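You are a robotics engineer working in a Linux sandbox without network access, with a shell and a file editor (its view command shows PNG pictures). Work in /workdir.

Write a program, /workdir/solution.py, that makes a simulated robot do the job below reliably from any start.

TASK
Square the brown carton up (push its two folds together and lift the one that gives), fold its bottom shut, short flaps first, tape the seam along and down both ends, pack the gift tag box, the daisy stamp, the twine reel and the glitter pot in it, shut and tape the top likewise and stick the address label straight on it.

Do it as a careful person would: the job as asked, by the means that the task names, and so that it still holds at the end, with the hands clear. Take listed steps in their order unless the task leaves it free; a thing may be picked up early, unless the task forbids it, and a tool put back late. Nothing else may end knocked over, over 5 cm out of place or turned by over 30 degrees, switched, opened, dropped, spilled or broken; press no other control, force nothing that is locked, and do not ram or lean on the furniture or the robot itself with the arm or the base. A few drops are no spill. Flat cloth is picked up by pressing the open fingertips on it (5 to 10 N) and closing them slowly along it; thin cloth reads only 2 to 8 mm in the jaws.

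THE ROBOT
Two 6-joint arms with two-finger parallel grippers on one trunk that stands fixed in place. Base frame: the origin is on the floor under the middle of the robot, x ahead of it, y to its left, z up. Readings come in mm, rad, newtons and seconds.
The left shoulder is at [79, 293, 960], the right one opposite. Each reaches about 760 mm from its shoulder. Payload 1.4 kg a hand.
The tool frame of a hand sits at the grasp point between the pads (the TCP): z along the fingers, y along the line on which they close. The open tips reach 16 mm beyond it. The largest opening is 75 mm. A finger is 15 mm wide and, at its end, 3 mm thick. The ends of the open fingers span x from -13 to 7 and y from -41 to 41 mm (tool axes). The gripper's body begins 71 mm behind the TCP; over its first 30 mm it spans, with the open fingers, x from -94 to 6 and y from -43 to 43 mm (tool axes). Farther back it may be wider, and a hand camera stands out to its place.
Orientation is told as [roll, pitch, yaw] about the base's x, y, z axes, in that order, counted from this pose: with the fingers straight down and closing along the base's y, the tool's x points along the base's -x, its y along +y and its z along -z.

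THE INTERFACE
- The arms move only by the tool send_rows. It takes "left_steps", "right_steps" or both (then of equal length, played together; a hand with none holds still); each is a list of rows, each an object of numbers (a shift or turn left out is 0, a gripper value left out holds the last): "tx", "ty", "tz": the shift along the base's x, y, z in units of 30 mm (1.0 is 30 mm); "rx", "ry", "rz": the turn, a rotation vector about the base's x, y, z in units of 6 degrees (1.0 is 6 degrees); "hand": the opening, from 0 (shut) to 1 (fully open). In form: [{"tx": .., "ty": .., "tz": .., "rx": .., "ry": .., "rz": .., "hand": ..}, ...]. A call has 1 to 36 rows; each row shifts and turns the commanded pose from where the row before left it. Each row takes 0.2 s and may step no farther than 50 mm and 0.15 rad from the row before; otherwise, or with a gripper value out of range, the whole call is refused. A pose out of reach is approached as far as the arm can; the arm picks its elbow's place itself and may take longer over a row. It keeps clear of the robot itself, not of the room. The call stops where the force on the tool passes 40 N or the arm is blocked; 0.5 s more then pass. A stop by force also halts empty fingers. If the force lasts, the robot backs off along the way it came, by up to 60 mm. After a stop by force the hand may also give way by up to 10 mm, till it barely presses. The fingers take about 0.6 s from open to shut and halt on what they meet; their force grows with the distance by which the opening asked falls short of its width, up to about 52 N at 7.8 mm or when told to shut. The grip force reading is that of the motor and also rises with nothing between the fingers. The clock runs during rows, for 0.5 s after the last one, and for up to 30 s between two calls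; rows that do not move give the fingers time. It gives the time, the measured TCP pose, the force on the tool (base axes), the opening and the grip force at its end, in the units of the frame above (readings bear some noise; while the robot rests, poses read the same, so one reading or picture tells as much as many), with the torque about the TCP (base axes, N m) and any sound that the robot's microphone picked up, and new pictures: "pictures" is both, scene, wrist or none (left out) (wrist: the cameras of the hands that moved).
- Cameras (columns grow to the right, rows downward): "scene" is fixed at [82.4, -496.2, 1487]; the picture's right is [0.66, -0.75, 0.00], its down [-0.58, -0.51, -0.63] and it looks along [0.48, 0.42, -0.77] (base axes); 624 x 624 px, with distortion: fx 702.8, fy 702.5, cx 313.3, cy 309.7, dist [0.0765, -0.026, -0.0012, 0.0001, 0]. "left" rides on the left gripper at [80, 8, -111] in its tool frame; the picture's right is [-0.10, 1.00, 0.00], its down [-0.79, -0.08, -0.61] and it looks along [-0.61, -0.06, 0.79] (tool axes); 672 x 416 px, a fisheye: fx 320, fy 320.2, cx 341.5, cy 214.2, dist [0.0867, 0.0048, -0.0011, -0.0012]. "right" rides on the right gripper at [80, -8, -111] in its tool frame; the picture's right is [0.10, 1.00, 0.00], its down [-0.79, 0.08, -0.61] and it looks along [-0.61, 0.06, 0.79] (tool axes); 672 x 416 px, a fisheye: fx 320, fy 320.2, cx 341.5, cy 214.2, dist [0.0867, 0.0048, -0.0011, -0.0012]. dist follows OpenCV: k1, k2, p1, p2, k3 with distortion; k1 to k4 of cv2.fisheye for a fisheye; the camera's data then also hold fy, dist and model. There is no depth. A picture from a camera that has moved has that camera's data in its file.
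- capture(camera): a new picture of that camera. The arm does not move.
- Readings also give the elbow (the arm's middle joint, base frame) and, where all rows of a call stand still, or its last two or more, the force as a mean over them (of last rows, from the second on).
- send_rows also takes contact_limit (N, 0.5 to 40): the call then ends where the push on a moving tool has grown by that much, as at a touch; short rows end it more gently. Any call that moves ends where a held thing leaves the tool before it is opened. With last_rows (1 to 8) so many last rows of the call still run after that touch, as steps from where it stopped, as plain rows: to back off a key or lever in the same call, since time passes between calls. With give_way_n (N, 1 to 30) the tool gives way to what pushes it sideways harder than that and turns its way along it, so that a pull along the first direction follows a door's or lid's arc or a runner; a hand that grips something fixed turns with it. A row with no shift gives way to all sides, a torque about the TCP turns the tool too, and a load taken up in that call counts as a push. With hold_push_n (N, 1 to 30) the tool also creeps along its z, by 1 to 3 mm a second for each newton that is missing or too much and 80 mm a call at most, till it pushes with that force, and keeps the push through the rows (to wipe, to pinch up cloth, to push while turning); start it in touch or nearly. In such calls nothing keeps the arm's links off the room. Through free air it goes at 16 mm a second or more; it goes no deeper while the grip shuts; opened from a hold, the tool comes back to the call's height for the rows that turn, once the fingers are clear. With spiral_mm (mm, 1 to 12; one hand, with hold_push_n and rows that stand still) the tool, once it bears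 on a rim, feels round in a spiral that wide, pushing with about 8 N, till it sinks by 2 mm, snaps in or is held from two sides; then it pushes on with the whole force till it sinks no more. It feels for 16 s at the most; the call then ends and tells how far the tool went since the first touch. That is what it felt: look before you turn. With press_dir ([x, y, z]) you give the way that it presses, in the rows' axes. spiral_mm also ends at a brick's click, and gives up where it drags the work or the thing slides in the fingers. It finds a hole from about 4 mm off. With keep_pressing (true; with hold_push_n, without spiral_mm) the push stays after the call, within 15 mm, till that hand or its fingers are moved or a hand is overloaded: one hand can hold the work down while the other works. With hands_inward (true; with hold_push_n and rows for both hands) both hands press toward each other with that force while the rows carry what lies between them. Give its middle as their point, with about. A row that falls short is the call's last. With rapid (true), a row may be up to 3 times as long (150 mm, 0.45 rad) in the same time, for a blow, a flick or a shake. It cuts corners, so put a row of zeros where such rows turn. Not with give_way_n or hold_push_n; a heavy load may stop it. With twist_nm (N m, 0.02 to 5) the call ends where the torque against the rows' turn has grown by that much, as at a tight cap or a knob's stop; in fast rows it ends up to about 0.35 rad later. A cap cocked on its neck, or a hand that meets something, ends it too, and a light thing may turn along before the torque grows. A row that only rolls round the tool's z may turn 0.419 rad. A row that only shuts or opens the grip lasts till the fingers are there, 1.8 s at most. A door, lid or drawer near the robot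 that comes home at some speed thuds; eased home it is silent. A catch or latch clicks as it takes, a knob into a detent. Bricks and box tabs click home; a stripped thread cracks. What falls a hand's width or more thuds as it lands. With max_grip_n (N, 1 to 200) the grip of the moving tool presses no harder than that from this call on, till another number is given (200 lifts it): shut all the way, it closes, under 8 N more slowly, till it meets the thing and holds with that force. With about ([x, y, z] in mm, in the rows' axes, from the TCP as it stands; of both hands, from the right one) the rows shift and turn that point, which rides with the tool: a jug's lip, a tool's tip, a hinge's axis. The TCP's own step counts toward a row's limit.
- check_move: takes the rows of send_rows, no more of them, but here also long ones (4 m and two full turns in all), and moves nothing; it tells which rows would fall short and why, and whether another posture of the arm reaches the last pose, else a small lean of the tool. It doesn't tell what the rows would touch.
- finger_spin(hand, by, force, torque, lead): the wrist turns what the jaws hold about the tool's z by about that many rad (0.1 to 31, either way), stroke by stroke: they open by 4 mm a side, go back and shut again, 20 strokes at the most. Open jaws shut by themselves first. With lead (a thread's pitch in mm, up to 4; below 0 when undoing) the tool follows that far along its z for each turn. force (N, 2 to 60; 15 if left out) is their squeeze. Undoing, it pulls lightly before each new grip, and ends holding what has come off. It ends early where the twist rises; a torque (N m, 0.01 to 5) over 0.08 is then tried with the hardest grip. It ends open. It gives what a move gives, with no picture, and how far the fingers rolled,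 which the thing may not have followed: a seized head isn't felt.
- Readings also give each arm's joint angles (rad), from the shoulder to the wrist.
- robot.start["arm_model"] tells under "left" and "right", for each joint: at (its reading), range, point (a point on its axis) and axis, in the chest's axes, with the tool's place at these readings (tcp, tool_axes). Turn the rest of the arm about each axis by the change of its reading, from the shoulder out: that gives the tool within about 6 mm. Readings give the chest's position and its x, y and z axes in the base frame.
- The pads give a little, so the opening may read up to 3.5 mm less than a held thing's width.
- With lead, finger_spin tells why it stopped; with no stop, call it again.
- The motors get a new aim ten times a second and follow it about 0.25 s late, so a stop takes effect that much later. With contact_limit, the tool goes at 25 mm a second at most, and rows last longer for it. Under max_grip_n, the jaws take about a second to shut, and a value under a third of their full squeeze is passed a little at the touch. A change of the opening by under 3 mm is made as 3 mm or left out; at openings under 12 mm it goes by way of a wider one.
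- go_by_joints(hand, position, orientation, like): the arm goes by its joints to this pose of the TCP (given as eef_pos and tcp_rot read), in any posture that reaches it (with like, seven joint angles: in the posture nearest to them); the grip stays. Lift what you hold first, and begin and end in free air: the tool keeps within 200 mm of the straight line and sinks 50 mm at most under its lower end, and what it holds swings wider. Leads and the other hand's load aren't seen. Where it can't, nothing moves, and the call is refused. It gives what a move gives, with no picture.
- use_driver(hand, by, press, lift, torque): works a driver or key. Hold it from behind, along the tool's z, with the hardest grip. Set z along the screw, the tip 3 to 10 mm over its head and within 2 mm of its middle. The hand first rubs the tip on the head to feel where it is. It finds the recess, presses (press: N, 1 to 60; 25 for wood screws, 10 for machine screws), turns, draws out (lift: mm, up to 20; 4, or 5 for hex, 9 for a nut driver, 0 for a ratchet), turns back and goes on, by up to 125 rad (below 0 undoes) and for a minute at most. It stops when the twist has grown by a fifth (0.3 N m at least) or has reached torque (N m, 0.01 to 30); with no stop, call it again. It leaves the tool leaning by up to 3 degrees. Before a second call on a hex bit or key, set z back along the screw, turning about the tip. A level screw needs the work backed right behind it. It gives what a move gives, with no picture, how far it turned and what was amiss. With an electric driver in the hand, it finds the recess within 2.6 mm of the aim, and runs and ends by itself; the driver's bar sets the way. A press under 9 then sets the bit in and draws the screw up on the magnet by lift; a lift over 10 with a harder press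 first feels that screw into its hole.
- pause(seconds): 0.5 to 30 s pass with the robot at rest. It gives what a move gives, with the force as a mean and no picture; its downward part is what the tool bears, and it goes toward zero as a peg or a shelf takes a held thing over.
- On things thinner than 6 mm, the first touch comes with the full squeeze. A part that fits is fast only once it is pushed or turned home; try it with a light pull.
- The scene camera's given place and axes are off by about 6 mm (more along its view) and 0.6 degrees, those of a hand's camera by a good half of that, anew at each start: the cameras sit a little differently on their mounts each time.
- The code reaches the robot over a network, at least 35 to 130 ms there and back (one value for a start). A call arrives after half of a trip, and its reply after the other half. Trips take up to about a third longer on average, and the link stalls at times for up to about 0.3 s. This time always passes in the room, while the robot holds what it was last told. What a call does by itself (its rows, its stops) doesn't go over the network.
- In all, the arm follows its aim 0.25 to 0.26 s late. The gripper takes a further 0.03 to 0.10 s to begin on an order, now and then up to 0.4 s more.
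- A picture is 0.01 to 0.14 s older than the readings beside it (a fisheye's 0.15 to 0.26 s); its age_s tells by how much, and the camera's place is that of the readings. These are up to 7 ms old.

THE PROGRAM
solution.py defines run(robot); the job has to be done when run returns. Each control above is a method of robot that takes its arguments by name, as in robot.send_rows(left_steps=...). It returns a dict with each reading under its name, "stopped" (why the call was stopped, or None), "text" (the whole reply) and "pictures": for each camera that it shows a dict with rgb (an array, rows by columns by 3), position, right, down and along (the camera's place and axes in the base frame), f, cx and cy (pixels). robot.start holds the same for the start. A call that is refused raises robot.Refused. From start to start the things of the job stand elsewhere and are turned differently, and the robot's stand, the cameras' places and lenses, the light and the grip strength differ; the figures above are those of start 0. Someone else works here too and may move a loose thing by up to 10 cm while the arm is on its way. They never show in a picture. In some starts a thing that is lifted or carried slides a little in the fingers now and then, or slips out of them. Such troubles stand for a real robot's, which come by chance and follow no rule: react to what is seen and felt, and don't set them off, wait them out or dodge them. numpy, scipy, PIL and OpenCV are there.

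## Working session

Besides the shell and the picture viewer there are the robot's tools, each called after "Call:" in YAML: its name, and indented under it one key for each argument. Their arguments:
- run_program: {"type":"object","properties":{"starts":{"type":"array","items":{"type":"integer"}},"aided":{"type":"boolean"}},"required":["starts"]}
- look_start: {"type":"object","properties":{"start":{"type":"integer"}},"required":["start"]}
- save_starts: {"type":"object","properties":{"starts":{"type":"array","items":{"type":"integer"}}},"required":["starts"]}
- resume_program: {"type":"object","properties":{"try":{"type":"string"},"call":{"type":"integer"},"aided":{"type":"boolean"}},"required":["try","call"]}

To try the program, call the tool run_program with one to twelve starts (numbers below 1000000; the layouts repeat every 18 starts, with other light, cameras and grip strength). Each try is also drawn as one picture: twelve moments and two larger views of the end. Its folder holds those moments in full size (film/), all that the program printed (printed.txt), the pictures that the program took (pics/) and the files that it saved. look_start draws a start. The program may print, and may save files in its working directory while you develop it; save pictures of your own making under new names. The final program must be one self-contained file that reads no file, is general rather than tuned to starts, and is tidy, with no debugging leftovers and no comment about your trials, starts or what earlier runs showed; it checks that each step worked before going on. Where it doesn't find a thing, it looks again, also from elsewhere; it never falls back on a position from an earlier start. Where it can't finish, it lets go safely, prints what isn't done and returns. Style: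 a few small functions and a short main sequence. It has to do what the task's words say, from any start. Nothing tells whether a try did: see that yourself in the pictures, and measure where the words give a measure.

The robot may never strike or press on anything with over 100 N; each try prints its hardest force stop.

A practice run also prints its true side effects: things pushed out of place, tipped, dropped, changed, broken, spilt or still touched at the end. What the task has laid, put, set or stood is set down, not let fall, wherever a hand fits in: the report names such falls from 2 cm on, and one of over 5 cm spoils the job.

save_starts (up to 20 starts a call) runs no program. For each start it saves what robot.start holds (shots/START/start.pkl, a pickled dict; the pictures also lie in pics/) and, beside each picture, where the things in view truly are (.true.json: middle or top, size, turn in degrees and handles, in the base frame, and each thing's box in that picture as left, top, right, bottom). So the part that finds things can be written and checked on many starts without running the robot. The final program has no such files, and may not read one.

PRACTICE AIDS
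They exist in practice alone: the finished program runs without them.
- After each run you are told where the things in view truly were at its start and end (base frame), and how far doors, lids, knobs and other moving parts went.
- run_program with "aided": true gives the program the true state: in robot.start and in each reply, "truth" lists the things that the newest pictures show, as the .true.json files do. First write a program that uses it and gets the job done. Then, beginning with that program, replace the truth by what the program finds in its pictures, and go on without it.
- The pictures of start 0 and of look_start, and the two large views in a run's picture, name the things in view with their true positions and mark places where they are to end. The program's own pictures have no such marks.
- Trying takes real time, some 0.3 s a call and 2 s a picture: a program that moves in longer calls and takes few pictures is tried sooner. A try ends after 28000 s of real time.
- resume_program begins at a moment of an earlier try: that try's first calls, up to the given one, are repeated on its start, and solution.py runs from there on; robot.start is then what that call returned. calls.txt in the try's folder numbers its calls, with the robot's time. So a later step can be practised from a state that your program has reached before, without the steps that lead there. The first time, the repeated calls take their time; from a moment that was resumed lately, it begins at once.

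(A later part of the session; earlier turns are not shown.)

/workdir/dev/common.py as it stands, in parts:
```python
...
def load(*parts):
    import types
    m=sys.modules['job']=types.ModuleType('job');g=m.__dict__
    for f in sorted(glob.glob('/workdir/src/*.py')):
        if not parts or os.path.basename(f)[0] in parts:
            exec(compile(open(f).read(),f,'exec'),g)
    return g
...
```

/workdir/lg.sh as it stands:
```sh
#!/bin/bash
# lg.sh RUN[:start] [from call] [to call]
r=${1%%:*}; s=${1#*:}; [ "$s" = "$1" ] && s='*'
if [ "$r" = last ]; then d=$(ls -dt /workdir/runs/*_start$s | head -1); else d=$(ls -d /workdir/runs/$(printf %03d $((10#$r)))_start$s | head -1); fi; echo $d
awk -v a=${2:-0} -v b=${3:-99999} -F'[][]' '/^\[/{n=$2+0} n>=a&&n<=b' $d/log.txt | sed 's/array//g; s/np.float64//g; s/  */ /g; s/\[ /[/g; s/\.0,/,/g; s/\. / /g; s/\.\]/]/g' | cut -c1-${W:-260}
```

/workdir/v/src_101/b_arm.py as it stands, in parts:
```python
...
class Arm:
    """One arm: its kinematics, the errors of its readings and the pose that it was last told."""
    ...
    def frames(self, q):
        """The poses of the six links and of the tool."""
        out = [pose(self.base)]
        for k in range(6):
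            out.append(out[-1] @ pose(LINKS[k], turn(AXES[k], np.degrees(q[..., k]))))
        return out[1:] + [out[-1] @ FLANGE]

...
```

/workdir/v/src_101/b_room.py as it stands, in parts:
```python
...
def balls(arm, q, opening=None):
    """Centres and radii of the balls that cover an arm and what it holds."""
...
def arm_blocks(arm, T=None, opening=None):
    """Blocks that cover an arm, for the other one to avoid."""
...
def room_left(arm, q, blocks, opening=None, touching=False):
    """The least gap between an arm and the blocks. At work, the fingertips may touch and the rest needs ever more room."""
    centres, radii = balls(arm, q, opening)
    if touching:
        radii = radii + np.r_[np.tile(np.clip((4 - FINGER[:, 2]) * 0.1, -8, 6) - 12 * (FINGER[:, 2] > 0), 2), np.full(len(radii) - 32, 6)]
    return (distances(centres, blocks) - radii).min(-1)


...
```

```bash
cd /workdir; for s in 18 19 20 21 22 26 27 28 30 31 33 35; do echo "== $s"; grep -h "STOPPED\|TROUBLE" runs/101_start$s/log.txt | cut -c1-230; done
```

```text
== 18
[537] STOPPED stopped in row 5 (right hand): the held thing left the tool; the commanded pose is now the measured one pack_goods/pack/pick/move
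[537] TROUBLE a hand was stopped: stopped in row 5 (right hand): the held thing left the tool; the commanded pose is now the measured one persist/pack_goods/pack/pick/move/go/expect
== 19
[126] STOPPED short [array([94.6,  7.4])] square_up/square/pinch/approach/travel
[126] TROUBLE a hand was stopped: out of reach persist/square_up/square/pinch/approach/travel/go/expect
[132] STOPPED short [array([14.8,  0.1])] withdraw/move
[311] STOPPED stopped in row 20 (left hand): the arm was blocked; the commanded pose is now the measured one fold_longs/fold_both_longs/bend
[311] TROUBLE a hand was stopped: stopped in row 20 (left hand): the arm was blocked; the commanded pose is now the measured one persist/fold_longs/fold_both_longs/bend/go/expect
[326] TROUBLE the fingers missed the flap persist/fold_longs/shift/hold/pinch/expect
[334] TROUBLE there is no place where the hands can do the work persist/fold_longs/rehearsed/rehearsed
[342] TROUBLE there is no place where the hands can do the work persist/fold_longs/rehearsed/rehearsed
== 20
[26] STOPPED short [array([18.9, 12.2])] calibrate
[67] TROUBLE there is no place where the hands can do the work persist/erect/lay_out/rehearsed/rehearsed
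[75] TROUBLE there is no place where the hands can do the work persist/erect/lay_out/rehearsed/rehearsed
[83] TROUBLE there is no place where the hands can do the work persist/erect/lay_out/rehearsed/rehearsed
[91] TROUBLE there is no place where the hands can do the work persist/erect/lay_out/rehearsed/rehearsed
== 21
[124] STOPPED short [array([51.5,  4.3])] square_up/square/pinch/approach/travel
[124] TROUBLE a hand was stopped: out of reach persist/square_up/square/pinch/approach/travel/go/expect
[127] STOPPED short [array([14.5,  0. ])] withdraw/move
[130] STOPPED short [array([14.8,  0.1])] withdraw/move
== 22
[113] TROUBLE the carton is not to be seen as it should stand persist/erect/locate/expect
[122] TROUBLE the carton is not to be seen as it should stand persist/erect/locate/expect
[131] TROUBLE the carton is not to be seen as it should stand persist/erect/locate/expect
[140] TROUBLE the carton is not to be seen as it should stand persist/erect/locate/expect
== 26
[104] STOPPED short [array([39.6,  2.9])] square_up/square/pinch/approach/travel
[104] TROUBLE a hand was stopped: out of reach persist/square_up/square/pinch/approach/travel/go/expect
[110] STOPPED short [array([14.9,  0.1])] withdraw/move
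== 27
[124] STOPPED short [array([35.7,  3.1])] square_up/square/pinch/approach/travel
[124] TROUBLE a hand was stopped: out of reach persist/square_up/square/pinch/approach/travel/go/expect
[127] STOPPED short [array([57.3,  0.9])] withdraw/move
[129] STOPPED short [array([51.6,  1.1])] withdraw/move
[132] STOPPED short [array([13.2,  1. ])] square_up/square/pinch/approach/travel
[133] STOPPED short [array([26.9,  3.3])] square_up/square/pinch/approach/travel/move
[134] STOPPED short [array([20.9,  2.4])] square_up/square/pinch/approach/travel/move
[135] STOPPED short [array([20.9,  2.4])] square_up/square/pinch/approach/travel/move
[136] STOPPED short [array([20.9,  2.4])] square_up/square/pinch/approach/travel/move
[137] STOPPED short [array([ 46.9, 136.5])] square_up/square/pinch/approach/travel
[137] TROUBLE a hand was stopped: out of reach persist/square_up/square/pinch/approach/travel/go/expect
[143] STOPPED short [array([53.4,  0.1])] withdraw/move
[147] STOPPED short [array([6.9, 1.9])] square_up/square/pinch/approach/travel/move
[148] STOPPED short [array([7.9, 1.5])] square_up/square/pinch/approach/travel/move
[149] STOPPED short [array([6.4, 1.2])] square_up/square/pinch/approach/travel/move
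[150] STOPPED short [array([6.1, 1.2])] square_up/square/pinch/approach/travel/move
[151] STOPPED short [array([ 56.8, 133.9])] square_up/square/pinch/approach/travel
[151] TROUBLE a hand was stopped: out of reach persist/square_up/square/pinch/approach/travel/go/expect
[154] STOPPED short [array([28.9,  0.1])] withdraw/move
[157] STOPPED short [array([52.7,  0.9])] withdraw/move
[162] STOPPED short [array([5. , 1.2])] square_up/square/pinch/approach/travel/move
[165] STOPPED short [array([ 59.7, 132.9])] square_up/square/pinch/approach/travel
[165] TROUBLE a hand was stopped: out of reach persist/square_up/square/pinch/approach/travel/go/expect
[168] STOPPED short [array([41.7,  0.5])] withdraw/move
[170] STOPPED short [array([52.1,  0.9])] withdraw/move
== 28
[123] STOPPED short [array([66.5,  7.8])] square_up/square/pinch/approach/travel
[123] TROUBLE a hand was stopped: out of reach persist/square_up/square/pinch/approach/travel/go/expect
[126] STOPPED short [array([14.5,  0. ])] withdraw/move
[129] STOPPED short [array([14.8,  0.1])] withdraw/move
[721] TROUBLE there is no place where the hands can do the work persist/fold_longs/rehearsed/rehearsed
[729] TROUBLE there is no place where the hands can do the work persist/fold_longs/rehearsed/rehearsed
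[737] TROUBLE there is no place where the hands can do the work persist/fold_longs/rehearsed/rehearsed
[745] TROUBLE there is no place where the hands can do the work persist/fold_longs/rehearsed/rehearsed
== 30
[102] STOPPED stopped in row 4 (left hand): the force on the tool passed its limit at 41 N (the readings are from after the stop); the commanded pose is now the measured one erect/open_up/advance
[102] TROUBLE a hand was stopped: stopped in row 4 (left hand): the force on the tool passed its limit at 41 N (the readings are from after the stop); the commanded pose is now the measured one persist/erect/open_up/advance/go/exp
[215] STOPPED short [array([17.4,  1.6])] square_up/square/pinch/approach/travel
[216] STOPPED short [array([10.4,  1.4])] square_up/square/pinch/approach/travel/move
[217] STOPPED short [array([9.2, 1.1])] square_up/square/pinch/approach/travel/move
[218] STOPPED short [array([8.9, 1. ])] square_up/square/pinch/approach/travel/move
[219] STOPPED short [array([8.9, 1. ])] square_up/square/pinch/approach/travel/move
[572] TROUBLE the fingers missed the flap persist/turn_over/stand_up/pinch/expect
[585] TROUBLE the fingers missed the flap persist/turn_over/stand_up/pinch/expect
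[598] TROUBLE the fingers missed the flap persist/turn_over/stand_up/pinch/expect
[611] TROUBLE the fingers missed the flap persist/turn_over/stand_up/pinch/expect
== 31
[41] STOPPED short [array([44.1, 23.9])] calibrate
[159] TROUBLE the carton's folds did not give persist/erect/open_up/expect
[257] TROUBLE the carton's folds did not give persist/erect/open_up/expect
[364] TROUBLE the carton's folds did not give persist/erect/open_up/expect
[473] TROUBLE the carton is not to be seen as it should stand persist/fold_shorts/shift/locate/expect
[482] TROUBLE the carton is not to be seen as it should stand persist/fold_shorts/locate/expect
== 33
[8] STOPPED short [array([22.9,  6.2])] calibrate
[105] STOPPED stopped in row 4 (left hand): the force on the tool passed its limit at 40 N (the readings are from after the stop); the commanded pose is now the measured one erect/open_up/advance
[105] TROUBLE a hand was stopped: stopped in row 4 (left hand): the force on the tool passed its limit at 40 N (the readings are from after the stop); the commanded pose is now the measured one persist/erect/open_up/advance/go/exp
[123] STOPPED stopped in row 5 (left hand): the force on the tool passed its limit at 40 N (the readings are from after the stop); the commanded pose is now the measured one erect/open_up/advance
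[123] TROUBLE a hand was stopped: stopped in row 5 (left hand): the force on the tool passed its limit at 40 N (the readings are from after the stop); the commanded pose is now the measured one persist/erect/open_up/advance/go/exp
[163] STOPPED short [array([39.1,  2.9])] square_up/square/pinch/approach/travel
[163] TROUBLE a hand was stopped: out of reach persist/square_up/square/pinch/approach/travel/go/expect
[484] TROUBLE the carton is not to be seen as it should stand persist/tape_end/locate/expect
[493] TROUBLE the carton is not to be seen as it should stand persist/tape_end/locate/expect
== 35
[102] STOPPED short [array([18.7,  1.5])] square_up/square/pinch/approach/travel
[103] STOPPED short [array([20.5,  1.1])] square_up/square/pinch/approach/travel/move
[104] STOPPED short [array([20.5,  1.1])] square_up/square/pinch/approach/travel/move
[105] STOPPED short [array([20.5,  1.1])] square_up/square/pinch/approach/travel/move
[106] STOPPED short [array([20.5,  1.1])] square_up/square/pinch/approach/travel/move
[459] STOPPED short [array([1.8, 0.4])] turn_over/stand_up/release/move
```

```bash
cat /tmp/dryA /tmp/dryB | cut -c1-900 | grep -v "^[02389] "; grep -v "@" /tmp/t85_5 | grep -v "berths 0"; echo; grep -v "@" /tmp/t85_13 | grep -v "berths 0"; wc -l /tmp/t85_*
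```

```text
10 |2erect <1:0.2> r8 <0:0.2> r2 l0 S22/23,-0.14,-0.31 r1  |3stand <0:2.0> r2  |4square_up <0:4.9> l5 r6 (400,-76,13) |5fold_shorts <0:0.6> r1 r9 l3 r1 l12 r3  |6fold_longs <23:-0.7> l12 l11 r9 r5 r-1! l7 r7 (400,-156,74)t126 |7tape_end r5 l4 r4 l6 r4 r6 l6 r5 r-0! r5 r7 (400,-156,74) |8turn_over <0:2.1> r2 l5 l5  |9pack_goods <4:1.0> r10 r10 r4 l6 l6 r7 r3 l5 l5 r8 r1 r3 r1 r7 (430,-216,1)t28 |10fold_shorts <0:3.3> r10 r10 l3 l12 r4 (400,-76,13) |11fold_longs TROUBLE there is no place where the hands can do the work cpu230
12 |2erect <12:0.2> r8 <0:0.2> r4 l0 S22/26,-0.14,-0.31 r1 t24 |3stand <0:2.0> r2  |4square_up <0:4.8> l5 r6 (398,-78,13) |5fold_shorts <0:0.6> r1 r9 l3 r1 l12 r3  |6fold_longs <0:4.2> l11 r9 l7 l4 l6 r7 (458,-118,52) |7tape_end r4 l5 r10 l6 r11 r10 l5 r10 r9 r9 r10 (458,-118,52) |8turn_over <0:2.9> r3 l5 l5  |9pack_goods <4:1.0> r10 r10 r4 l7 l7 r8 r3 l6 l6 r7 r1 l8 l8 r8 r1 l8 l8 r9 (427,-198,4)t32 |10fold_shorts <0:3.3> r10 r10 l3 l12 r4 (398,-78,13) |11fold_longs <10:-0.9> l11 l3 l-1! l7 r7 (478,-49,58)t58 |12tape_end r4 l6 r10 l7 r11 r10 l6 r8 r4 r7 r9 (478,-49,58) |13stick_label l7 l5 r8 r7  |14return_gun r9  cpu160
17 |2erect <0:0.2> r6 l0 S18/22,-0.30,-0.31 r0  |3stand <0:3.6> l4  |4square_up <0:4.1> l4 r6 (398,-116,9) |5fold_shorts <0:0.6> r1 r9 l3 r1 l11 r3  |6fold_longs <0:4.5> l11 r9 l7 l5 l6 r7 (458,-125,51) |7tape_end r5 l6 r10 l6 r11 r10 l5 r9 r8 r9 r10 (458,-125,51) |8turn_over <0:1.1> r3 l4 l1  |9pack_goods <7:1.0> r10 r4 l6 l6 r6 r3 l5 l5 r5 r1 r3 r1 r6 (429,-215,1)t41 |10fold_shorts <0:2.9> r10 r10 l3 l11 r3 (398,-116,9) |11fold_longs <2:2.4> l11 l6 l4 l4 r7 (488,-144,47)t23 |12tape_end r5 l6 r9 l5 r11 r9 l5 r8 r2 r7 r8 (488,-144,47) |13stick_label l8 l5 r8 r7  |14return_gun r8  cpu103

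-160 -60 41 matyaw 36 base (475,46,81) | bend   5.9   3.2 | press   6.9 | tape   0.4 | berths 1 t6
-160 -30 29 matyaw 27 base (454,67,72) | bend   4.0   2.8 | press   6.9 | tape   3.1 | berths 4 t13
-160 -30 41 matyaw 39 base (454,67,84) | bend   4.2   3.0 | press   6.9 | tape   4.4 | berths 6 t9
-160 0 41 matyaw 42 base (432,88,87) | bend   4.2   2.6 | press   7.2 | tape   4.3 | berths 14 t9
-160 30 41 matyaw 45 base (411,109,90) | bend   4.2   1.4 | press   7.1 | tape   4.3 | berths 37 t8
-160 60 41 matyaw 48 base (390,130,94) | bend   1.9   1.4 | press   7.1 | tape   4.3 | berths 62 t8
-160 90 41 matyaw 51 base (369,151,97) | bend   1.5   1.3 | press   7.0 | tape   4.2 | berths 80 t5
-160 120 41 matyaw 54 base (347,173,100) | bend   1.5   1.3 | press   6.9 | tape   4.2 | berths 80 t6
-130 -60 29 matyaw 24 base (496,67,69) | bend   5.6   5.6 | press   6.9 | tape   3.0 | berths 1 t4
-130 -60 41 matyaw 36 base (496,67,81) | bend   5.9   6.4 | press   6.9 | tape  -0.1 | berths 3 t5
-130 -30 29 matyaw 27 base (475,88,72) | bend   4.4   3.0 | press   6.9 | tape   4.3 | berths 6 t8
-130 -30 41 matyaw 39 base (475,88,84) | bend   5.0   3.3 | press   6.8 | tape   0.8 | berths 9 t8
-130 0 29 matyaw 30 base (454,109,75) | bend   3.1   2.4 | press   6.8 | tape   4.0 | berths 15 t7
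-130 0 41 matyaw 42 base (454,109,87) | bend   2.2   2.6 | press   7.1 | tape   1.0 | berths 25 t5
-130 30 41 matyaw 45 base (432,130,90) | bend   2.1   1.9 | press   7.1 | tape   0.4 | berths 50 t5
-130 60 41 matyaw 48 base (411,152,93) | bend   1.2   1.3 | press   6.5 | tape  -1.1 | berths 75 t5
-100 -60 29 matyaw 24 base (517,88,69) | bend   5.8   5.8 | press   4.5 | tape   3.4 | berths 3 t4
-100 -30 29 matyaw 27 base (496,110,72) | bend   4.6   4.6 | press   6.4 | tape   2.7 | berths 11 t4
-100 0 29 matyaw 30 base (475,131,75) | bend   3.1   2.7 | press   5.9 | tape   4.2 | berths 25 t4
   96 /tmp/t85_13
   96 /tmp/t85_5
  192 total
```

```bash
cd /workdir; for p in 19:126 21:124 26:104 27:124 28:123 33:163 35:102 30:215; do s=${p%:*}; c=${p#*:}; grep "^$((c-1)) \|^$c " runs/101_start$s/trace.txt | cut -c1-520; echo; done
```

```text
125 t=266.9 send_rows [('left_steps', 3), ('right_steps', 3)] square_up/square/pinch/grip stopped=None L [255.5, 382.9, 1033.3] F[1.7, 0.8, 0.5] w38.1 R [439.1, -63.5, 1021.9] F[-2.6, -3.6, -1.7] w37.6 
126 t=269.7 send_rows [('left_steps', 14)] square_up/square/pinch/approach/travel stopped=None L [398.6, 113.8, 1025.7] F[-1.5, 2.6, -1.6] w38.1 left hand out of reach, approached as far as the arm can: row 11 (row 11: the arm would meet the other arm; short by 21.0 mm and 0.035 rad)

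123 t=221.9 send_rows [('left_steps', 3), ('right_steps', 3)] square_up/square/pinch/grip stopped=None L [266.1, 369.7, 1035.2] F[1.5, 0.7, 0.2] w38.0 R [454.5, -114.7, 1030.2] F[-1.2, -1.5, -2.0] w37.0 
124 t=225.0 send_rows [('left_steps', 14)] square_up/square/pinch/approach/travel stopped=None L [384.3, 45.3, 1026.8] F[-4.6, 6.1, -5.2] w38.0 left hand out of reach, approached as far as the arm can: row 12 (row 12: the arm would meet the other arm; short by 10.0 mm and 0.017 rad)

103 t=220.3 send_rows [('left_steps', 3), ('right_steps', 3)] square_up/square/pinch/grip stopped=None L [285.9, 330.7, 1040.1] F[1.4, 0.2, 0.8] w38.1 R [452.7, -171.6, 1022.4] F[-0.5, -1.7, -1.7] w37.5 
104 t=223.4 send_rows [('left_steps', 13)] square_up/square/pinch/approach/travel stopped=None L [380.0, -18.0, 1029.0] F[-3.1, 4.0, -3.1] w37.8 left hand out of reach, approached as far as the arm can: row 12 (row 12: the arm would meet the other arm; short by 13.0 mm and 0.017 rad)

123 t=238.9 send_rows [('left_steps', 3), ('right_steps', 3)] square_up/square/pinch/grip stopped=None L [279.2, 383.7, 1040.0] F[1.1, -0.2, 0.0] w38.1 R [463.8, -128.1, 1029.6] F[3.4, 1.4, 1.7] w37.4 
124 t=242.2 send_rows [('left_steps', 14)] square_up/square/pinch/approach/travel stopped=None L [381.3, 5.8, 1032.3] F[-2.9, 2.0, -1.6] w38.1 left hand out of reach, approached as far as the arm can: row 13 (row 13: the arm would meet the other arm; short by 14.0 mm and 0.017 rad)

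122 t=245.6 send_rows [('left_steps', 3), ('right_steps', 3)] square_up/square/pinch/grip stopped=None L [273.2, 380.4, 1039.1] F[1.4, -0.3, -0.1] w38.1 R [403.3, -114.0, 1028.0] F[0.2, -0.8, -2.1] w37.8 
123 t=248.4 send_rows [('left_steps', 13)] square_up/square/pinch/approach/travel stopped=None L [369.7, 60.2, 1030.2] F[-3.2, 3.4, -3.0] w38.1 left hand out of reach, approached as far as the arm can: row 11 (row 11: the arm would meet the other arm; short by 9.0 mm and 0.017 rad)

162 t=321.0 send_rows [('left_steps', 3), ('right_steps', 3)] square_up/square/pinch/grip stopped=None L [273.4, 331.7, 1034.6] F[1.3, -0.2, -0.8] w38.1 R [452.3, -161.3, 1027.2] F[1.7, 0.7, -0.6] w37.8 stops so far: 2, the hardest at 40 N
163 t=324.2 send_rows [('left_steps', 13)] square_up/square/pinch/approach/travel stopped=None L [373.3, -15.8, 1033.8] F[-6.1, 8.3, -6.4] w37.8 left hand out of reach, approached as far as the arm can: row 12 (row 12: the arm would meet the other arm; short by 25.0 mm and 0.035 rad) | stops so far: 2, the hardest at 40 N

101 t=182.3 send_rows [('left_steps', 3), ('right_steps', 3)] square_up/square/pinch/grip stopped=None L [290.3, 334.1, 1026.4] F[1.0, -1.4, 0.3] w38.1 R [461.9, -155.0, 1026.8] F[0.5, -0.8, -1.3] w37.2 
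102 t=185.5 send_rows [('left_steps', 14)] square_up/square/pinch/approach/travel stopped=None L [403.5, -1.3, 1026.6] F[-2.0, 3.9, -2.8] w38.1 left hand out of reach, approached as far as the arm can: row 13 (row 13: the arm would meet the other arm; short by 18.0 mm and 0.017 rad)

214 t=399.7 send_rows [('left_steps', 3), ('right_steps', 3)] square_up/square/pinch/grip stopped=None L [244.1, 424.6, 1033.0] F[1.1, -0.6, 0.6] w38.1 R [460.7, -125.4, 1022.1] F[1.5, 0.2, -0.8] w37.2 stops so far: 1, the hardest at 41 N
215 t=403.3 send_rows [('left_steps', 16)] square_up/square/pinch/approach/travel stopped=None L [370.9, 20.7, 1023.7] F[-2.9, 6.0, -3.1] w38.1 left hand out of reach, approached as far as the arm can: row 15 (row 15: the arm would meet the other arm; short by 4.0 mm and 0.0 rad) | stops so far: 1, the hardest at 41 N
```

```bash
cd /workdir/dev; cat common.py | head -50; ls ../runs/101_start27 | head -50; grep -c "meet" ../runs/*/trace.txt | grep -v ":0" | tail -30; grep "meet" ../runs/101_start27/trace.txt | cut -c1-330
```

```text
import sys,glob,pickle,json,os
sys.path.insert(0,'/workdir')
def load(*parts):
    import types
    m=sys.modules['job']=types.ModuleType('job');g=m.__dict__
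    for f in sorted(glob.glob('/workdir/src/*.py')):
        if not parts or os.path.basename(f)[0] in parts:
            exec(compile(open(f).read(),f,'exec'),g)
    return g
import numpy as np,cv2
def start(s): return pickle.load(open(f'/workdir/shots/{s}/start.pkl','rb'))
def truth(s):
    seen={}
    for c in ['scene','left','right']:
        for t in json.load(open(f'/workdir/shots/{s}/pics/000_{c}.true.json'))['things']: seen[t['name']]=t
    return seen
def pic(path):
    d=json.load(open(path[:-4]+'.json')); d['rgb']=cv2.imread(path)[...,::-1].copy(); return d
def save(name,im,f=1):
    if im.ndim==2: im=np.dstack([im]*3)
    if f!=1: im=cv2.resize(im,None,fx=f,fy=f,interpolation=cv2.INTER_CUBIC if f>1 else cv2.INTER_AREA)
    cv2.imwrite('/workdir/v/'+name+'.png',np.clip(im,0,255).astype(np.uint8)[...,::-1])
def grid(ims,cols):
    h=max(i.shape[0] for i in ims);w=max(i.shape[1] for i in ims)
    ims=[np.pad(i if i.ndim==3 else np.dstack([i]*3),((0,h-i.shape[0]),(0,w-i.shape[1]),(0,0))) for i in ims]
    while len(ims)%cols: ims.append(ims[0]*0)
    return np.vstack([np.hstack(ims[i:i+cols]) for i in range(0,len(ims),cols)])
np.set_printoptions(precision=2,suppress=True,linewidth=160)
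def lastrun(): return sorted(glob.glob('/workdir/runs/*'),key=os.path.getmtime)[-1]
def snapview(View,run,k):
    d=lastrun() if run=='last' else '/workdir/runs/'+run
    s=pickle.load(open(sorted(glob.glob(d+'/s_*.pkl'))[k],'rb')); v=View.__new__(View); v.__dict__.update(s['view']); v.info=s; return v
def rundir(r):
    r,s=(str(r).split(':')+['*'])[:2]
    return sorted(glob.glob('/workdir/runs/%s_start%s'%('*' if r=='last' else '%03d'%int(r),s)),key=os.path.getmtime)[-1]
def loadview(g,f):
    s=pickle.load(open(f,'rb'));v=g['View'].__new__(g['View']);vars(v).update(s['view']);v.info=s
    v.rgb=cv2.imdecode(v.rgb,1)[...,::-1].copy();v.clear=np.float32(cv2.imdecode(v.clear,0)/255);return v
calls.txt
ck_0.pkl
ck_1.pkl
ck_2.pkl
ck_3.pkl
ck_4.pkl
film
film.png
log.txt
pics
printed.txt
solution.py
trace.txt
truth.pkl
v_0060_find_gun.pkl
v_0061_find_feeder.pkl
v_0062_find_tray.pkl
v_0063_find_box.pkl
v_0064_find_stamp.pkl
v_0065_find_reel.pkl
v_0066_find_pot.pkl
v_0067_carton.pkl
v_0090_carton.pkl
v_0107_carton.pkl
v_0108_carton.pkl
v_0121_carton.pkl
v_0122_carton.pkl
v_0125_trouble.pkl
v_0130_carton.pkl
v_0138_trouble.pkl
v_0144_carton.pkl
v_0152_trouble.pkl
v_0158_carton.pkl
v_0166_trouble.pkl
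../runs/094_start11/trace.txt:1
../runs/094_start16/trace.txt:1
../runs/095_start1/trace.txt:1
../runs/095_start11/trace.txt:1
../runs/095_start15/trace.txt:1
../runs/095_start16/trace.txt:1
../runs/096_start1/trace.txt:1
../runs/096_start10/trace.txt:5
../runs/096_start11/trace.txt:1
../runs/096_start15/trace.txt:1
../runs/096_start9/trace.txt:5
../runs/099_start0/trace.txt:79
../runs/100_start1/trace.txt:1
../runs/100_start12/trace.txt:5
../runs/100_start15/trace.txt:3
../runs/100_start17/trace.txt:1
../runs/100_start2/trace.txt:5
../runs/100_start3/trace.txt:5
../runs/100_start4/trace.txt:1
../runs/100_start9/trace.txt:5
../runs/101_start19/trace.txt:1
../runs/101_start20/trace.txt:1
../runs/101_start21/trace.txt:2
../runs/101_start26/trace.txt:1
../runs/101_start27/trace.txt:15
../runs/101_start28/trace.txt:2
../runs/101_start30/trace.txt:5
../runs/101_start31/trace.txt:1
../runs/101_start33/trace.txt:2
../runs/101_start35/trace.txt:5
124 t=242.2 send_rows [('left_steps', 14)] square_up/square/pinch/approach/travel stopped=None L [381.3, 5.8, 1032.3] F[-2.9, 2.0, -1.6] w38.1 left hand out of reach, approached as far as the arm can: row 13 (row 13: the arm would meet the other arm; short by 14.0 mm and 0.017 rad)
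127 t=244.6 send_rows [('left_steps', 4)] withdraw/move stopped=None L [383.5, 12.5, 1035.5] F[-0.7, 3.4, -2.6] w61.0 left hand out of reach, approached as far as the arm can: row 1 (row 1: the arm would meet the other arm; short by 7.0 mm and 0.0 rad)
129 t=246.8 send_rows [('right_steps', 4)] withdraw/move stopped=None R [462.7, -134.3, 1030.4] F[1.0, -1.2, -1.3] w59.6 right hand out of reach, approached as far as the arm can: row 1 (row 1: the arm would meet the other arm; short by 7.0 mm and 0.017 rad)
132 t=252.9 send_rows [('left_steps', 15)] square_up/square/pinch/approach/travel stopped=None L [381.9, 10.0, 1036.0] F[-2.2, 2.5, -3.2] w37.7 left hand out of reach, approached as far as the arm can: row 1 (row 1: the arm would meet the other arm; short by 34.0 mm and 0.052 rad)
133 t=253.7 send_rows [('left_steps', 1)] square_up/square/pinch/approach/travel/move stopped=None L [381.9, 10.0, 1036.1] F[-2.0, 3.9, -1.5] w37.7 left hand out of reach, approached as far as the arm can: row 1 (row 1: the arm would meet the other arm; short by 27.0 mm and 0.052 rad)
134 t=254.6 send_rows [('left_steps', 1)] square_up/square/pinch/approach/travel/move stopped=None L [381.8, 9.9, 1036.1] F[-1.3, 2.9, -2.3] w37.7 left hand out of reach, approached as far as the arm can: row 1 (row 1: the arm would meet the other arm; short by 22.0 mm and 0.035 rad)
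135 t=255.5 send_rows [('left_steps', 1)] square_up/square/pinch/approach/travel/move stopped=None L [381.8, 9.8, 1036.2] F[-1.9, 2.3, -2.0] w37.7 left hand out of reach, approached as far as the arm can: row 1 (row 1: the arm would meet the other arm; short by 21.0 mm and 0.035 rad)
136 t=256.3 send_rows [('left_steps', 1)] square_up/square/pinch/approach/travel/move stopped=None L [381.8, 9.7, 1036.2] F[-2.0, 2.8, -1.3] w37.7 left hand out of reach, approached as far as the arm can: row 1 (row 1: the arm would meet the other arm; short by 21.0 mm and 0.035 rad)
147 t=277.6 send_rows [('left_steps', 1)] square_up/square/pinch/approach/travel/move stopped=None L [375.0, -3.9, 1028.4] F[-2.7, 6.0, -2.0] w37.7 left hand out of reach, approached as far as the arm can: row 1 (row 1: the arm would meet the other arm; short by 7.0 mm and 0.035 rad)
148 t=278.4 send_rows [('left_steps', 1)] square_up/square/pinch/approach/travel/move stopped=None L [375.0, -4.0, 1028.4] F[-3.1, 5.2, -1.9] w37.7 left hand out of reach, approached as far as the arm can: row 1 (row 1: the arm would meet the other arm; short by 8.0 mm and 0.017 rad)
149 t=279.2 send_rows [('left_steps', 1)] square_up/square/pinch/approach/travel/move stopped=None L [375.0, -4.0, 1028.5] F[-1.7, 4.1, -1.6] w37.7 left hand out of reach, approached as far as the arm can: row 1 (row 1: the arm would meet the other arm; short by 6.0 mm and 0.017 rad)
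150 t=280.0 send_rows [('left_steps', 1)] square_up/square/pinch/approach/travel/move stopped=None L [375.1, -4.0, 1028.5] F[-2.2, 5.1, -2.1] w37.7 left hand out of reach, approached as far as the arm can: row 1 (row 1: the arm would meet the other arm; short by 6.0 mm and 0.017 rad)
154 t=284.3 send_rows [('left_steps', 4)] withdraw/move stopped=None L [364.4, 7.3, 1052.7] F[-2.5, 4.9, -4.9] w60.7 left hand out of reach, approached as far as the arm can: row 3 (row 3: the arm would meet the other arm; short by 5.0 mm and 0.0 rad)
162 t=300.4 send_rows [('left_steps', 1)] square_up/square/pinch/approach/travel/move stopped=None L [374.6, -5.3, 1031.4] F[-2.1, 5.5, -1.9] w37.4 left hand out of reach, approached as far as the arm can: row 1 (row 1: the arm would meet the other arm; short by 4.0 mm and 0.017 rad)
168 t=305.7 send_rows [('left_steps', 4)] withdraw/move stopped=None L [369.4, -0.5, 1040.6] F[0.5, 3.0, -1.6] w59.2 left hand out of reach, approached as far as the arm can: row 2 (row 2: the arm would meet the other arm; short by 8.0 mm and 0.0 rad)
```

```bash
cd /workdir/dev; cat > t86.py <<'EOF'
from common import *
g=load();globals().update({k:v for k,v in g.items() if k[:2]!='__'})
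names=['finger']*32+['hand']*12+['cam']*5+['wrist']*3+['fore']*4+['upper']*3
for f in ['19/v_0127','21/v_0125','26/v_0105','27/v_0125','27/v_0152','27/v_0166','28/v_0124','33/v_0164']:
    fs=glob.glob('/workdir/runs/101_start'+f+'*trouble*')
    if not fs: print(f,'none'); continue
    s=pickle.load(open(fs[0],'rb')); A={}
    for side,(T,q,w) in s['arms'].items():
        a=A[side]=Arm(side); a.goal=a.frames(q)[-1]; a.q=q; a.opening=w/75
    (c1,r1),(c2,r2)=balls(A['left'],A['left'].q),balls(A['right'],A['right'].q)
    D=np.linalg.norm(c1[:,None]-c2,axis=2)-r1[:,None]-r2; i,j=np.unravel_index(D.argmin(),D.shape)
    print(f,'blocks %.0f %.0f'%(room_left(A['left'],A['left'].q,arm_blocks(A['right'])),room_left(A['right'],A['right'].q,arm_blocks(A['left']))),'balls %.0f'%D.min(),names[i],i,names[j],j,np.degrees(A['left'].q).round(),np.degrees(A['right'].q).round())
EOF
python3 t86.py; grep -h "meet" ../runs/101_start{20,31,21,28,33}/trace.txt | grep -v square | cut -c1-300; grep -h "meet" ../runs/100_start*/trace.txt | grep -v square | cut -c1-300
```

```text
19/v_0127 blocks -18 -13 balls -6 wrist 51 wrist 51 [-31.  15. -13.  67.  13. -28.] [ 41.  28. -26.  75.  -9. -88.]
21/v_0125 blocks -1 -21 balls -4 wrist 51 wrist 51 [-39.  15. -12.  59.   8. -21.] [ 36.  27. -26.  77. -13. -84.]
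26/v_0105 blocks 1 -7 balls 3 finger 29 hand 41 [-47.  23. -21.  59.  10. -22.] [ 28.  23. -20.  77. -10. -84.]
27/v_0125 blocks -11 -15 balls -4 finger 29 hand 41 [-44.  17. -14.  56.   9. -22.] [ 33.  26. -25.  75. -11. -84.]
27/v_0152 blocks -4 -6 balls -3 finger 29 hand 33 [-46.  18. -14.  56.  10. -24.] [ 32.  29. -42.  87. -12. -80.]
27/v_0166 blocks -5 -6 balls -3 hand 32 hand 33 [-46.  18. -15.  56.  10. -23.] [ 32.  29. -43.  87. -13. -79.]
28/v_0124 blocks -1 -21 balls 2 wrist 51 wrist 51 [-39.   8.  -3.  54.   5.  -7.] [ 39.  19. -16.  76. -11. -71.]
33/v_0164 blocks -4 -11 balls -1 finger 29 hand 41 [-47.  21. -20.  59.  10. -21.] [ 30.  20. -16.  72. -11. -83.]
26 t=30.6 send_rows [('left_steps', 9)] calibrate stopped=None L [397.7, -104.7, 895.1] F[4.9, -9.4, 1.2] w75.0 left hand out of reach, approached as far as the arm can: row 8 (row 8: the arm would meet the other arm; short by 8.0 mm and 0.07 rad)
41 t=56.8 send_rows [('right_steps', 10)] calibrate stopped=None R [408.8, 140.0, 927.1] F[4.0, 8.0, 0.1] w74.9 right hand out of reach, approached as far as the arm can: row 7 (row 7: the arm would meet the other arm; short by 4.0 mm and 0.035 rad)
127 t=228.1 send_rows [('left_steps', 4)] withdraw/move stopped=None L [378.4, 48.1, 1072.9] F[-0.5, 1.9, -1.6] w61.0 left hand out of reach, approached as far as the arm can: row 4 (row 4: the arm would meet the other arm; short by 11.0 mm and 0.0 rad)
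126 t=251.2 send_rows [('left_steps', 4)] withdraw/move stopped=None L [363.1, 63.3, 1076.2] F[-1.8, 3.0, -2.6] w61.0 left hand out of reach, approached as far as the arm can: row 4 (row 4: the arm would meet the other arm; short by 12.0 mm and 0.0 rad)
8 t=9.8 send_rows [('left_steps', 10)] calibrate stopped=None L [313.1, -199.8, 937.1] F[-2.6, 12.9, -3.0] w75.0 left hand out of reach, approached as far as the arm can: row 10 (row 10: the arm would meet the other arm; short by 4.0 mm and 0.017 rad)
26 t=29.0 send_rows [('left_steps', 9)] calibrate stopped=None L [403.2, -109.4, 912.5] F[-2.5, 8.0, -0.9] w75.0 left hand out of reach, approached as far as the arm can: row 6 (row 6: the arm would meet the other arm; short by 6.0 mm and 0.105 rad)
182 t=355.6 send_rows [('left_steps', 4)] withdraw/move stopped=None L [346.1, 36.2, 1041.5] F[-1.0, 1.9, -0.4] w60.9 left hand out of reach, approached as far as the arm can: row 1 (row 1: the arm would meet the other arm; short by 4.0 mm and 0.0 rad)
184 t=358.0 send_rows [('right_steps', 4)] withdraw/move stopped=None R [388.0, -173.7, 1039.2] F[-1.3, -2.5, -2.9] w60.7 right hand out of reach, approached as far as the arm can: row 2 (row 2: the arm would meet the other arm; short by 15.0 mm and 0.0 rad)
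190 t=365.4 send_rows [('left_steps', 4)] withdraw/move stopped=None L [337.7, 34.7, 1058.0] F[0.5, 1.0, -3.1] w59.0 left hand out of reach, approached as far as the arm can: row 1 (row 1: the arm would meet the other arm; short by 12.0 mm and 0.017 rad)
8 t=10.1 send_rows [('left_steps', 10)] calibrate stopped=None L [308.2, -197.4, 933.4] F[-2.5, 9.5, -2.2] w75.1 left hand out of reach, approached as far as the arm can: row 10 (row 10: the arm would meet the other arm; short by 12.0 mm and 0.052 rad)
39 t=51.7 send_rows [('left_steps', 10)] calibrate stopped=None L [315.8, -202.1, 936.5] F[0.6, -1.8, 0.8] w75.1 left hand out of reach, approached as far as the arm can: row 10 (row 10: the arm would meet the other arm; short by 16.0 mm and 0.07 rad)
70 t=93.8 send_rows [('left_steps', 10)] calibrate stopped=None L [324.7, -194.1, 933.9] F[-0.8, 3.8, -0.2] w75.1 left hand out of reach, approached as far as the arm can: row 9 (row 9: the arm would meet the other arm; short by 6.0 mm and 0.035 rad)
106 t=207.8 send_rows [('left_steps', 4)] withdraw/move stopped=None L [367.2, 31.2, 1041.0] F[-3.4, 5.7, -4.8] w60.9 left hand out of reach, approached as far as the arm can: row 2 (row 2: the arm would meet the other arm; short by 15.0 mm and 0.0 rad)
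108 t=210.0 send_rows [('right_steps', 4)] withdraw/move stopped=None R [441.4, -123.2, 1025.7] F[2.7, 0.3, 0.4] w60.1 right hand out of reach, approached as far as the arm can: row 1 (row 1: the arm would meet the other arm; short by 7.0 mm and 0.017 rad)
114 t=221.8 send_rows [('left_steps', 4)] withdraw/move stopped=None L [336.4, 17.8, 1087.0] F[-2.5, 3.9, -4.2] w59.0 left hand out of reach, approached as far as the arm can: row 3 (row 3: the arm would meet the other arm; short by 4.0 mm and 0.0 rad)
26 t=30.6 send_rows [('left_steps', 9)] calibrate stopped=None L [429.9, -121.3, 928.2] F[0.3, -0.6, -1.0] w75.0 left hand out of reach, approached as far as the arm can: row 9 (row 9: the arm would meet the other arm; short by 4.0 mm and 0.035 rad)
```

```bash
cd /workdir; cat dev/ck.py; W=220 ./lg.sh 101:20 0 75 | grep -v "fit\|CHECKP\|approach" | tail -22; cd dev; timeout 100 python3 ck.py 101:20 2 2 v | head -40
```

```text
from dry import *
def from_ck(run,k):
    n,real=pickle.load(open(rundir(run)+f'/ck_{k}.pkl','rb'))
    rig=Dry.__new__(Dry);vars(rig).update(vars(real));rig.robot=None;rig.top=True;rig.worst=99
    return rig
if __name__=='__main__':
    rig=from_ck(sys.argv[1],sys.argv[2]);VERB[0]=len(sys.argv)>4
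    print('carton',fmt(rig.carton.T),'gun',fmt(rig.places['gun']),'leaflet',fmt(inv(rig.mat)@rig.places['leaflet']))
    try:
        for words,f in STEPS[int(sys.argv[2]):int(sys.argv[3])+1]: LOG.append('|'+f.__name__);f(rig)
    except Trouble as e: print(e)
    print(' '.join(LOG))
/workdir/runs/101_start20
[0] ===== measure the cameras and arms
[26] STOPPED short [([18.9, 12.2])] calibrate
[28] cells [0 -40] [-7151.2 -3951.6 0 ]
[28] left 8 8 [0.6 -0.3 -0.3 1.4 0.6 -1.6] [0.9 2.2 4.6] [1.5 -43.9 -1.8]
[55] cells [20 -40] [-6659.1 -4132.4 0 ]
[55] right 8 7 [0.5 -0.5 0.2 0.4 -0.6 -2.4] [1.9 -2.6 1 ] [11.7 -39.6 -0.2]
[56] ===== find the things
[60] find gun scene score 0.73 moved [40 13.5]
[61] find feeder scene score 0.83 moved [56.3 2.4] err [-6.3 -64 ] 3.4
[62] find tray scene score 0.67 moved [48.3 11.8] err [2.9 -68.7] 1.8
[63] find gift tag box scene score 0.67 moved [51.3 9.3] err [0.1 -71.8] -7.4
[64] find daisy stamp scene score 0.72 moved [62.7 10 ] err [1.9 -72.4] -8.1
[65] find twine reel scene score 0.78 moved [55.4 0 ] err [1.2 -79.1] 1.8
[66] find glitter pot scene score 0.62 moved [60.6 0 ] err [0.7 -63.6] 1.8
[66] ===== open the carton
[67] located [389.2 -139.1 746.4] shear -86.5 moved [12.9 2 ] err [1.2 -34.6 -0.2] 1.0 tilt 0 flaps [0 0 0 0] 
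[67] TROUBLE there is no place where the hands can do the work persist/erect/lay_out/rehearsed/rehearsed
[68] [384 -28 742] -88.0 0 trouble
[75] located [389.4 -137.1 746.4] shear -86.5 moved [2 0.1] err [1.2 -32.6 -0.2] 1.1 tilt 0 flaps [0 0 0 0] 
[75] TROUBLE there is no place where the hands can do the work persist/erect/lay_out/rehearsed/rehearsed
carton (383,-151,1) gun (443,-413,15) leaflet (185,-0,2)
         (trial) choose plan_opening right 98.8 3.8
         (trial) plan_opening open_up left -4.1 -3.7
there is no place where the hands can do the work
|erect
```

```bash
cd /workdir; W=220 ./lg.sh 101:22 60 125 | grep -v "CHECKP\|approach" | tail -32; cd dev; DRAW=1 python3 sheet.py 101:22 trouble 2>&1 | tail -3
```

```text
[89] [480 -130 742] -109.0 0 r [-17.7 -5 -11.2] [-6.1 -1.2 -13.8]
[92] [480 -130 742] -109.0 0 r [-35.3 -9.5 -13.7] [-6.5 -1.2 -13.4]
[95] fit 18 [(-82, np.int64(40), np.int64(196))]
[95] fit 114 [(-82, np.int64(40), np.int64(196)), (-82, np.int64(178), np.int64(66))]
[95] located [434.4 -195 751.9] shear -82.4 moved [43.5 18.3] err [-20.4 6.8 -0.2] -0.3 tilt 0 flaps [0 0 0 0] 
[95] rehearsed trial [0] 0.2
[95] plan right 99.2 5.2 erect/open_up/plan_opening
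[95] plan left 92.4 0.2 erect/open_up/plan_opening
[95] strength 19.0 29.0 -0.29619813272602386 -0.1736481776669303
[95] plan right 0 0.4 erect/open_up
[99] fit 18 [(-82, np.int64(110), np.int64(76))]
[99] fit 114 [(-82, np.int64(110), np.int64(76)), (-82, np.int64(110), np.int64(76))]
[103] [483 -121 742] -108.0 0 open [9.8 13.6 10.7] [-1.7 -15.4 -1.3] 373.4
[104] [486 -121 742] -106.0 0 lw5 open [10.1 21.6 10 ] [-5.3 -21.7 -0.4] 372.6
[105] [489 -123 742] -104.0 0 lw27 open [2 25.6 8.7] [-4.5 -20.8 5.7] 361.3
[106] [481 -128 742] -105.0 0 lw48 open [5.2 8.1 -0.9] [-0.5 -6.7 2.2] 342.1
[107] [458 -185 752] -109.0 5 lw105 open [2.9 0.1 -0.7] [-6 -2.1 0.2] 236.0
[108] [459 -187 749] -108.0 4 lw42 open [-6.4 2.6 0.7] [-1.9 1.5 1.8] 388.1
[110] fit 18 [(-86, np.int64(90), np.int64(79)), (-77, np.int64(99), np.int64(59)), (-67, np.int64(100), np.int64(61)), (-55, np.int64(85), np.int64(67)), (-48, np.int64(98), np.int64(47)), (-41, np.int64(98), np.int64(7
[110] fit 114 [(-86, np.int64(90), np.int64(79)), (-77, np.int64(99), np.int64(59)), (-67, np.int64(100), np.int64(61)), (-55, np.int64(85), np.int64(67)), (-48, np.int64(98), np.int64(47)), (-41, np.int64(98), np.int64(
[113] fit 18 [(-86, np.int64(105), np.int64(142)), (-74, np.int64(117), np.int64(124)), (-70, np.int64(107), np.int64(126)), (-57, np.int64(92), np.int64(123)), (-47, np.int64(122), np.int64(74)), (-40, np.int64(99), np.
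[113] fit 114 [(-86, np.int64(105), np.int64(142)), (-74, np.int64(117), np.int64(124)), (-70, np.int64(107), np.int64(126)), (-57, np.int64(92), np.int64(123)), (-47, np.int64(122), np.int64(74)), (-40, np.int64(99), np
[113] fit 220 [(-86, np.int64(105), np.int64(142)), (-74, np.int64(117), np.int64(124)), (-70, np.int64(107), np.int64(126)), (-57, np.int64(92), np.int64(123)), (-47, np.int64(122), np.int64(74)), (-40, np.int64(99), np
[113] TROUBLE the carton is not to be seen as it should stand persist/erect/locate/expect
[114] [459 -186 742] -108.0 0 trouble
[121] fit 18 [(-86, np.int64(103), np.int64(144)), (-74, np.int64(110), np.int64(137)), (-70, np.int64(109), np.int64(124)), (-57, np.int64(91), np.int64(124)), (-48, np.int64(134), np.int64(69)), (-40, np.int64(106), np
[121] fit 114 [(-86, np.int64(103), np.int64(144)), (-74, np.int64(110), np.int64(137)), (-70, np.int64(109), np.int64(124)), (-57, np.int64(91), np.int64(124)), (-48, np.int64(134), np.int64(69)), (-40, np.int64(106), n
[122] fit 18 [(-86, np.int64(103), np.int64(144)), (-75, np.int64(111), np.int64(135)), (-70, np.int64(106), np.int64(127)), (-57, np.int64(88), np.int64(127)), (-48, np.int64(134), np.int64(69)), (-40, np.int64(106), np
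[122] fit 114 [(-86, np.int64(103), np.int64(144)), (-75, np.int64(111), np.int64(135)), (-70, np.int64(106), np.int64(127)), (-57, np.int64(88), np.int64(127)), (-48, np.int64(134), np.int64(69)), (-40, np.int64(106), n
[122] fit 220 [(-86, np.int64(103), np.int64(144)), (-75, np.int64(111), np.int64(135)), (-70, np.int64(106), np.int64(127)), (-57, np.int64(88), np.int64(127)), (-48, np.int64(134), np.int64(69)), (-40, np.int64(106), n
[122] TROUBLE the carton is not to be seen as it should stand persist/erect/locate/expect
[123] [459 -186 742] -108.0 0 trouble
/workdir/runs/101_start22 4
```

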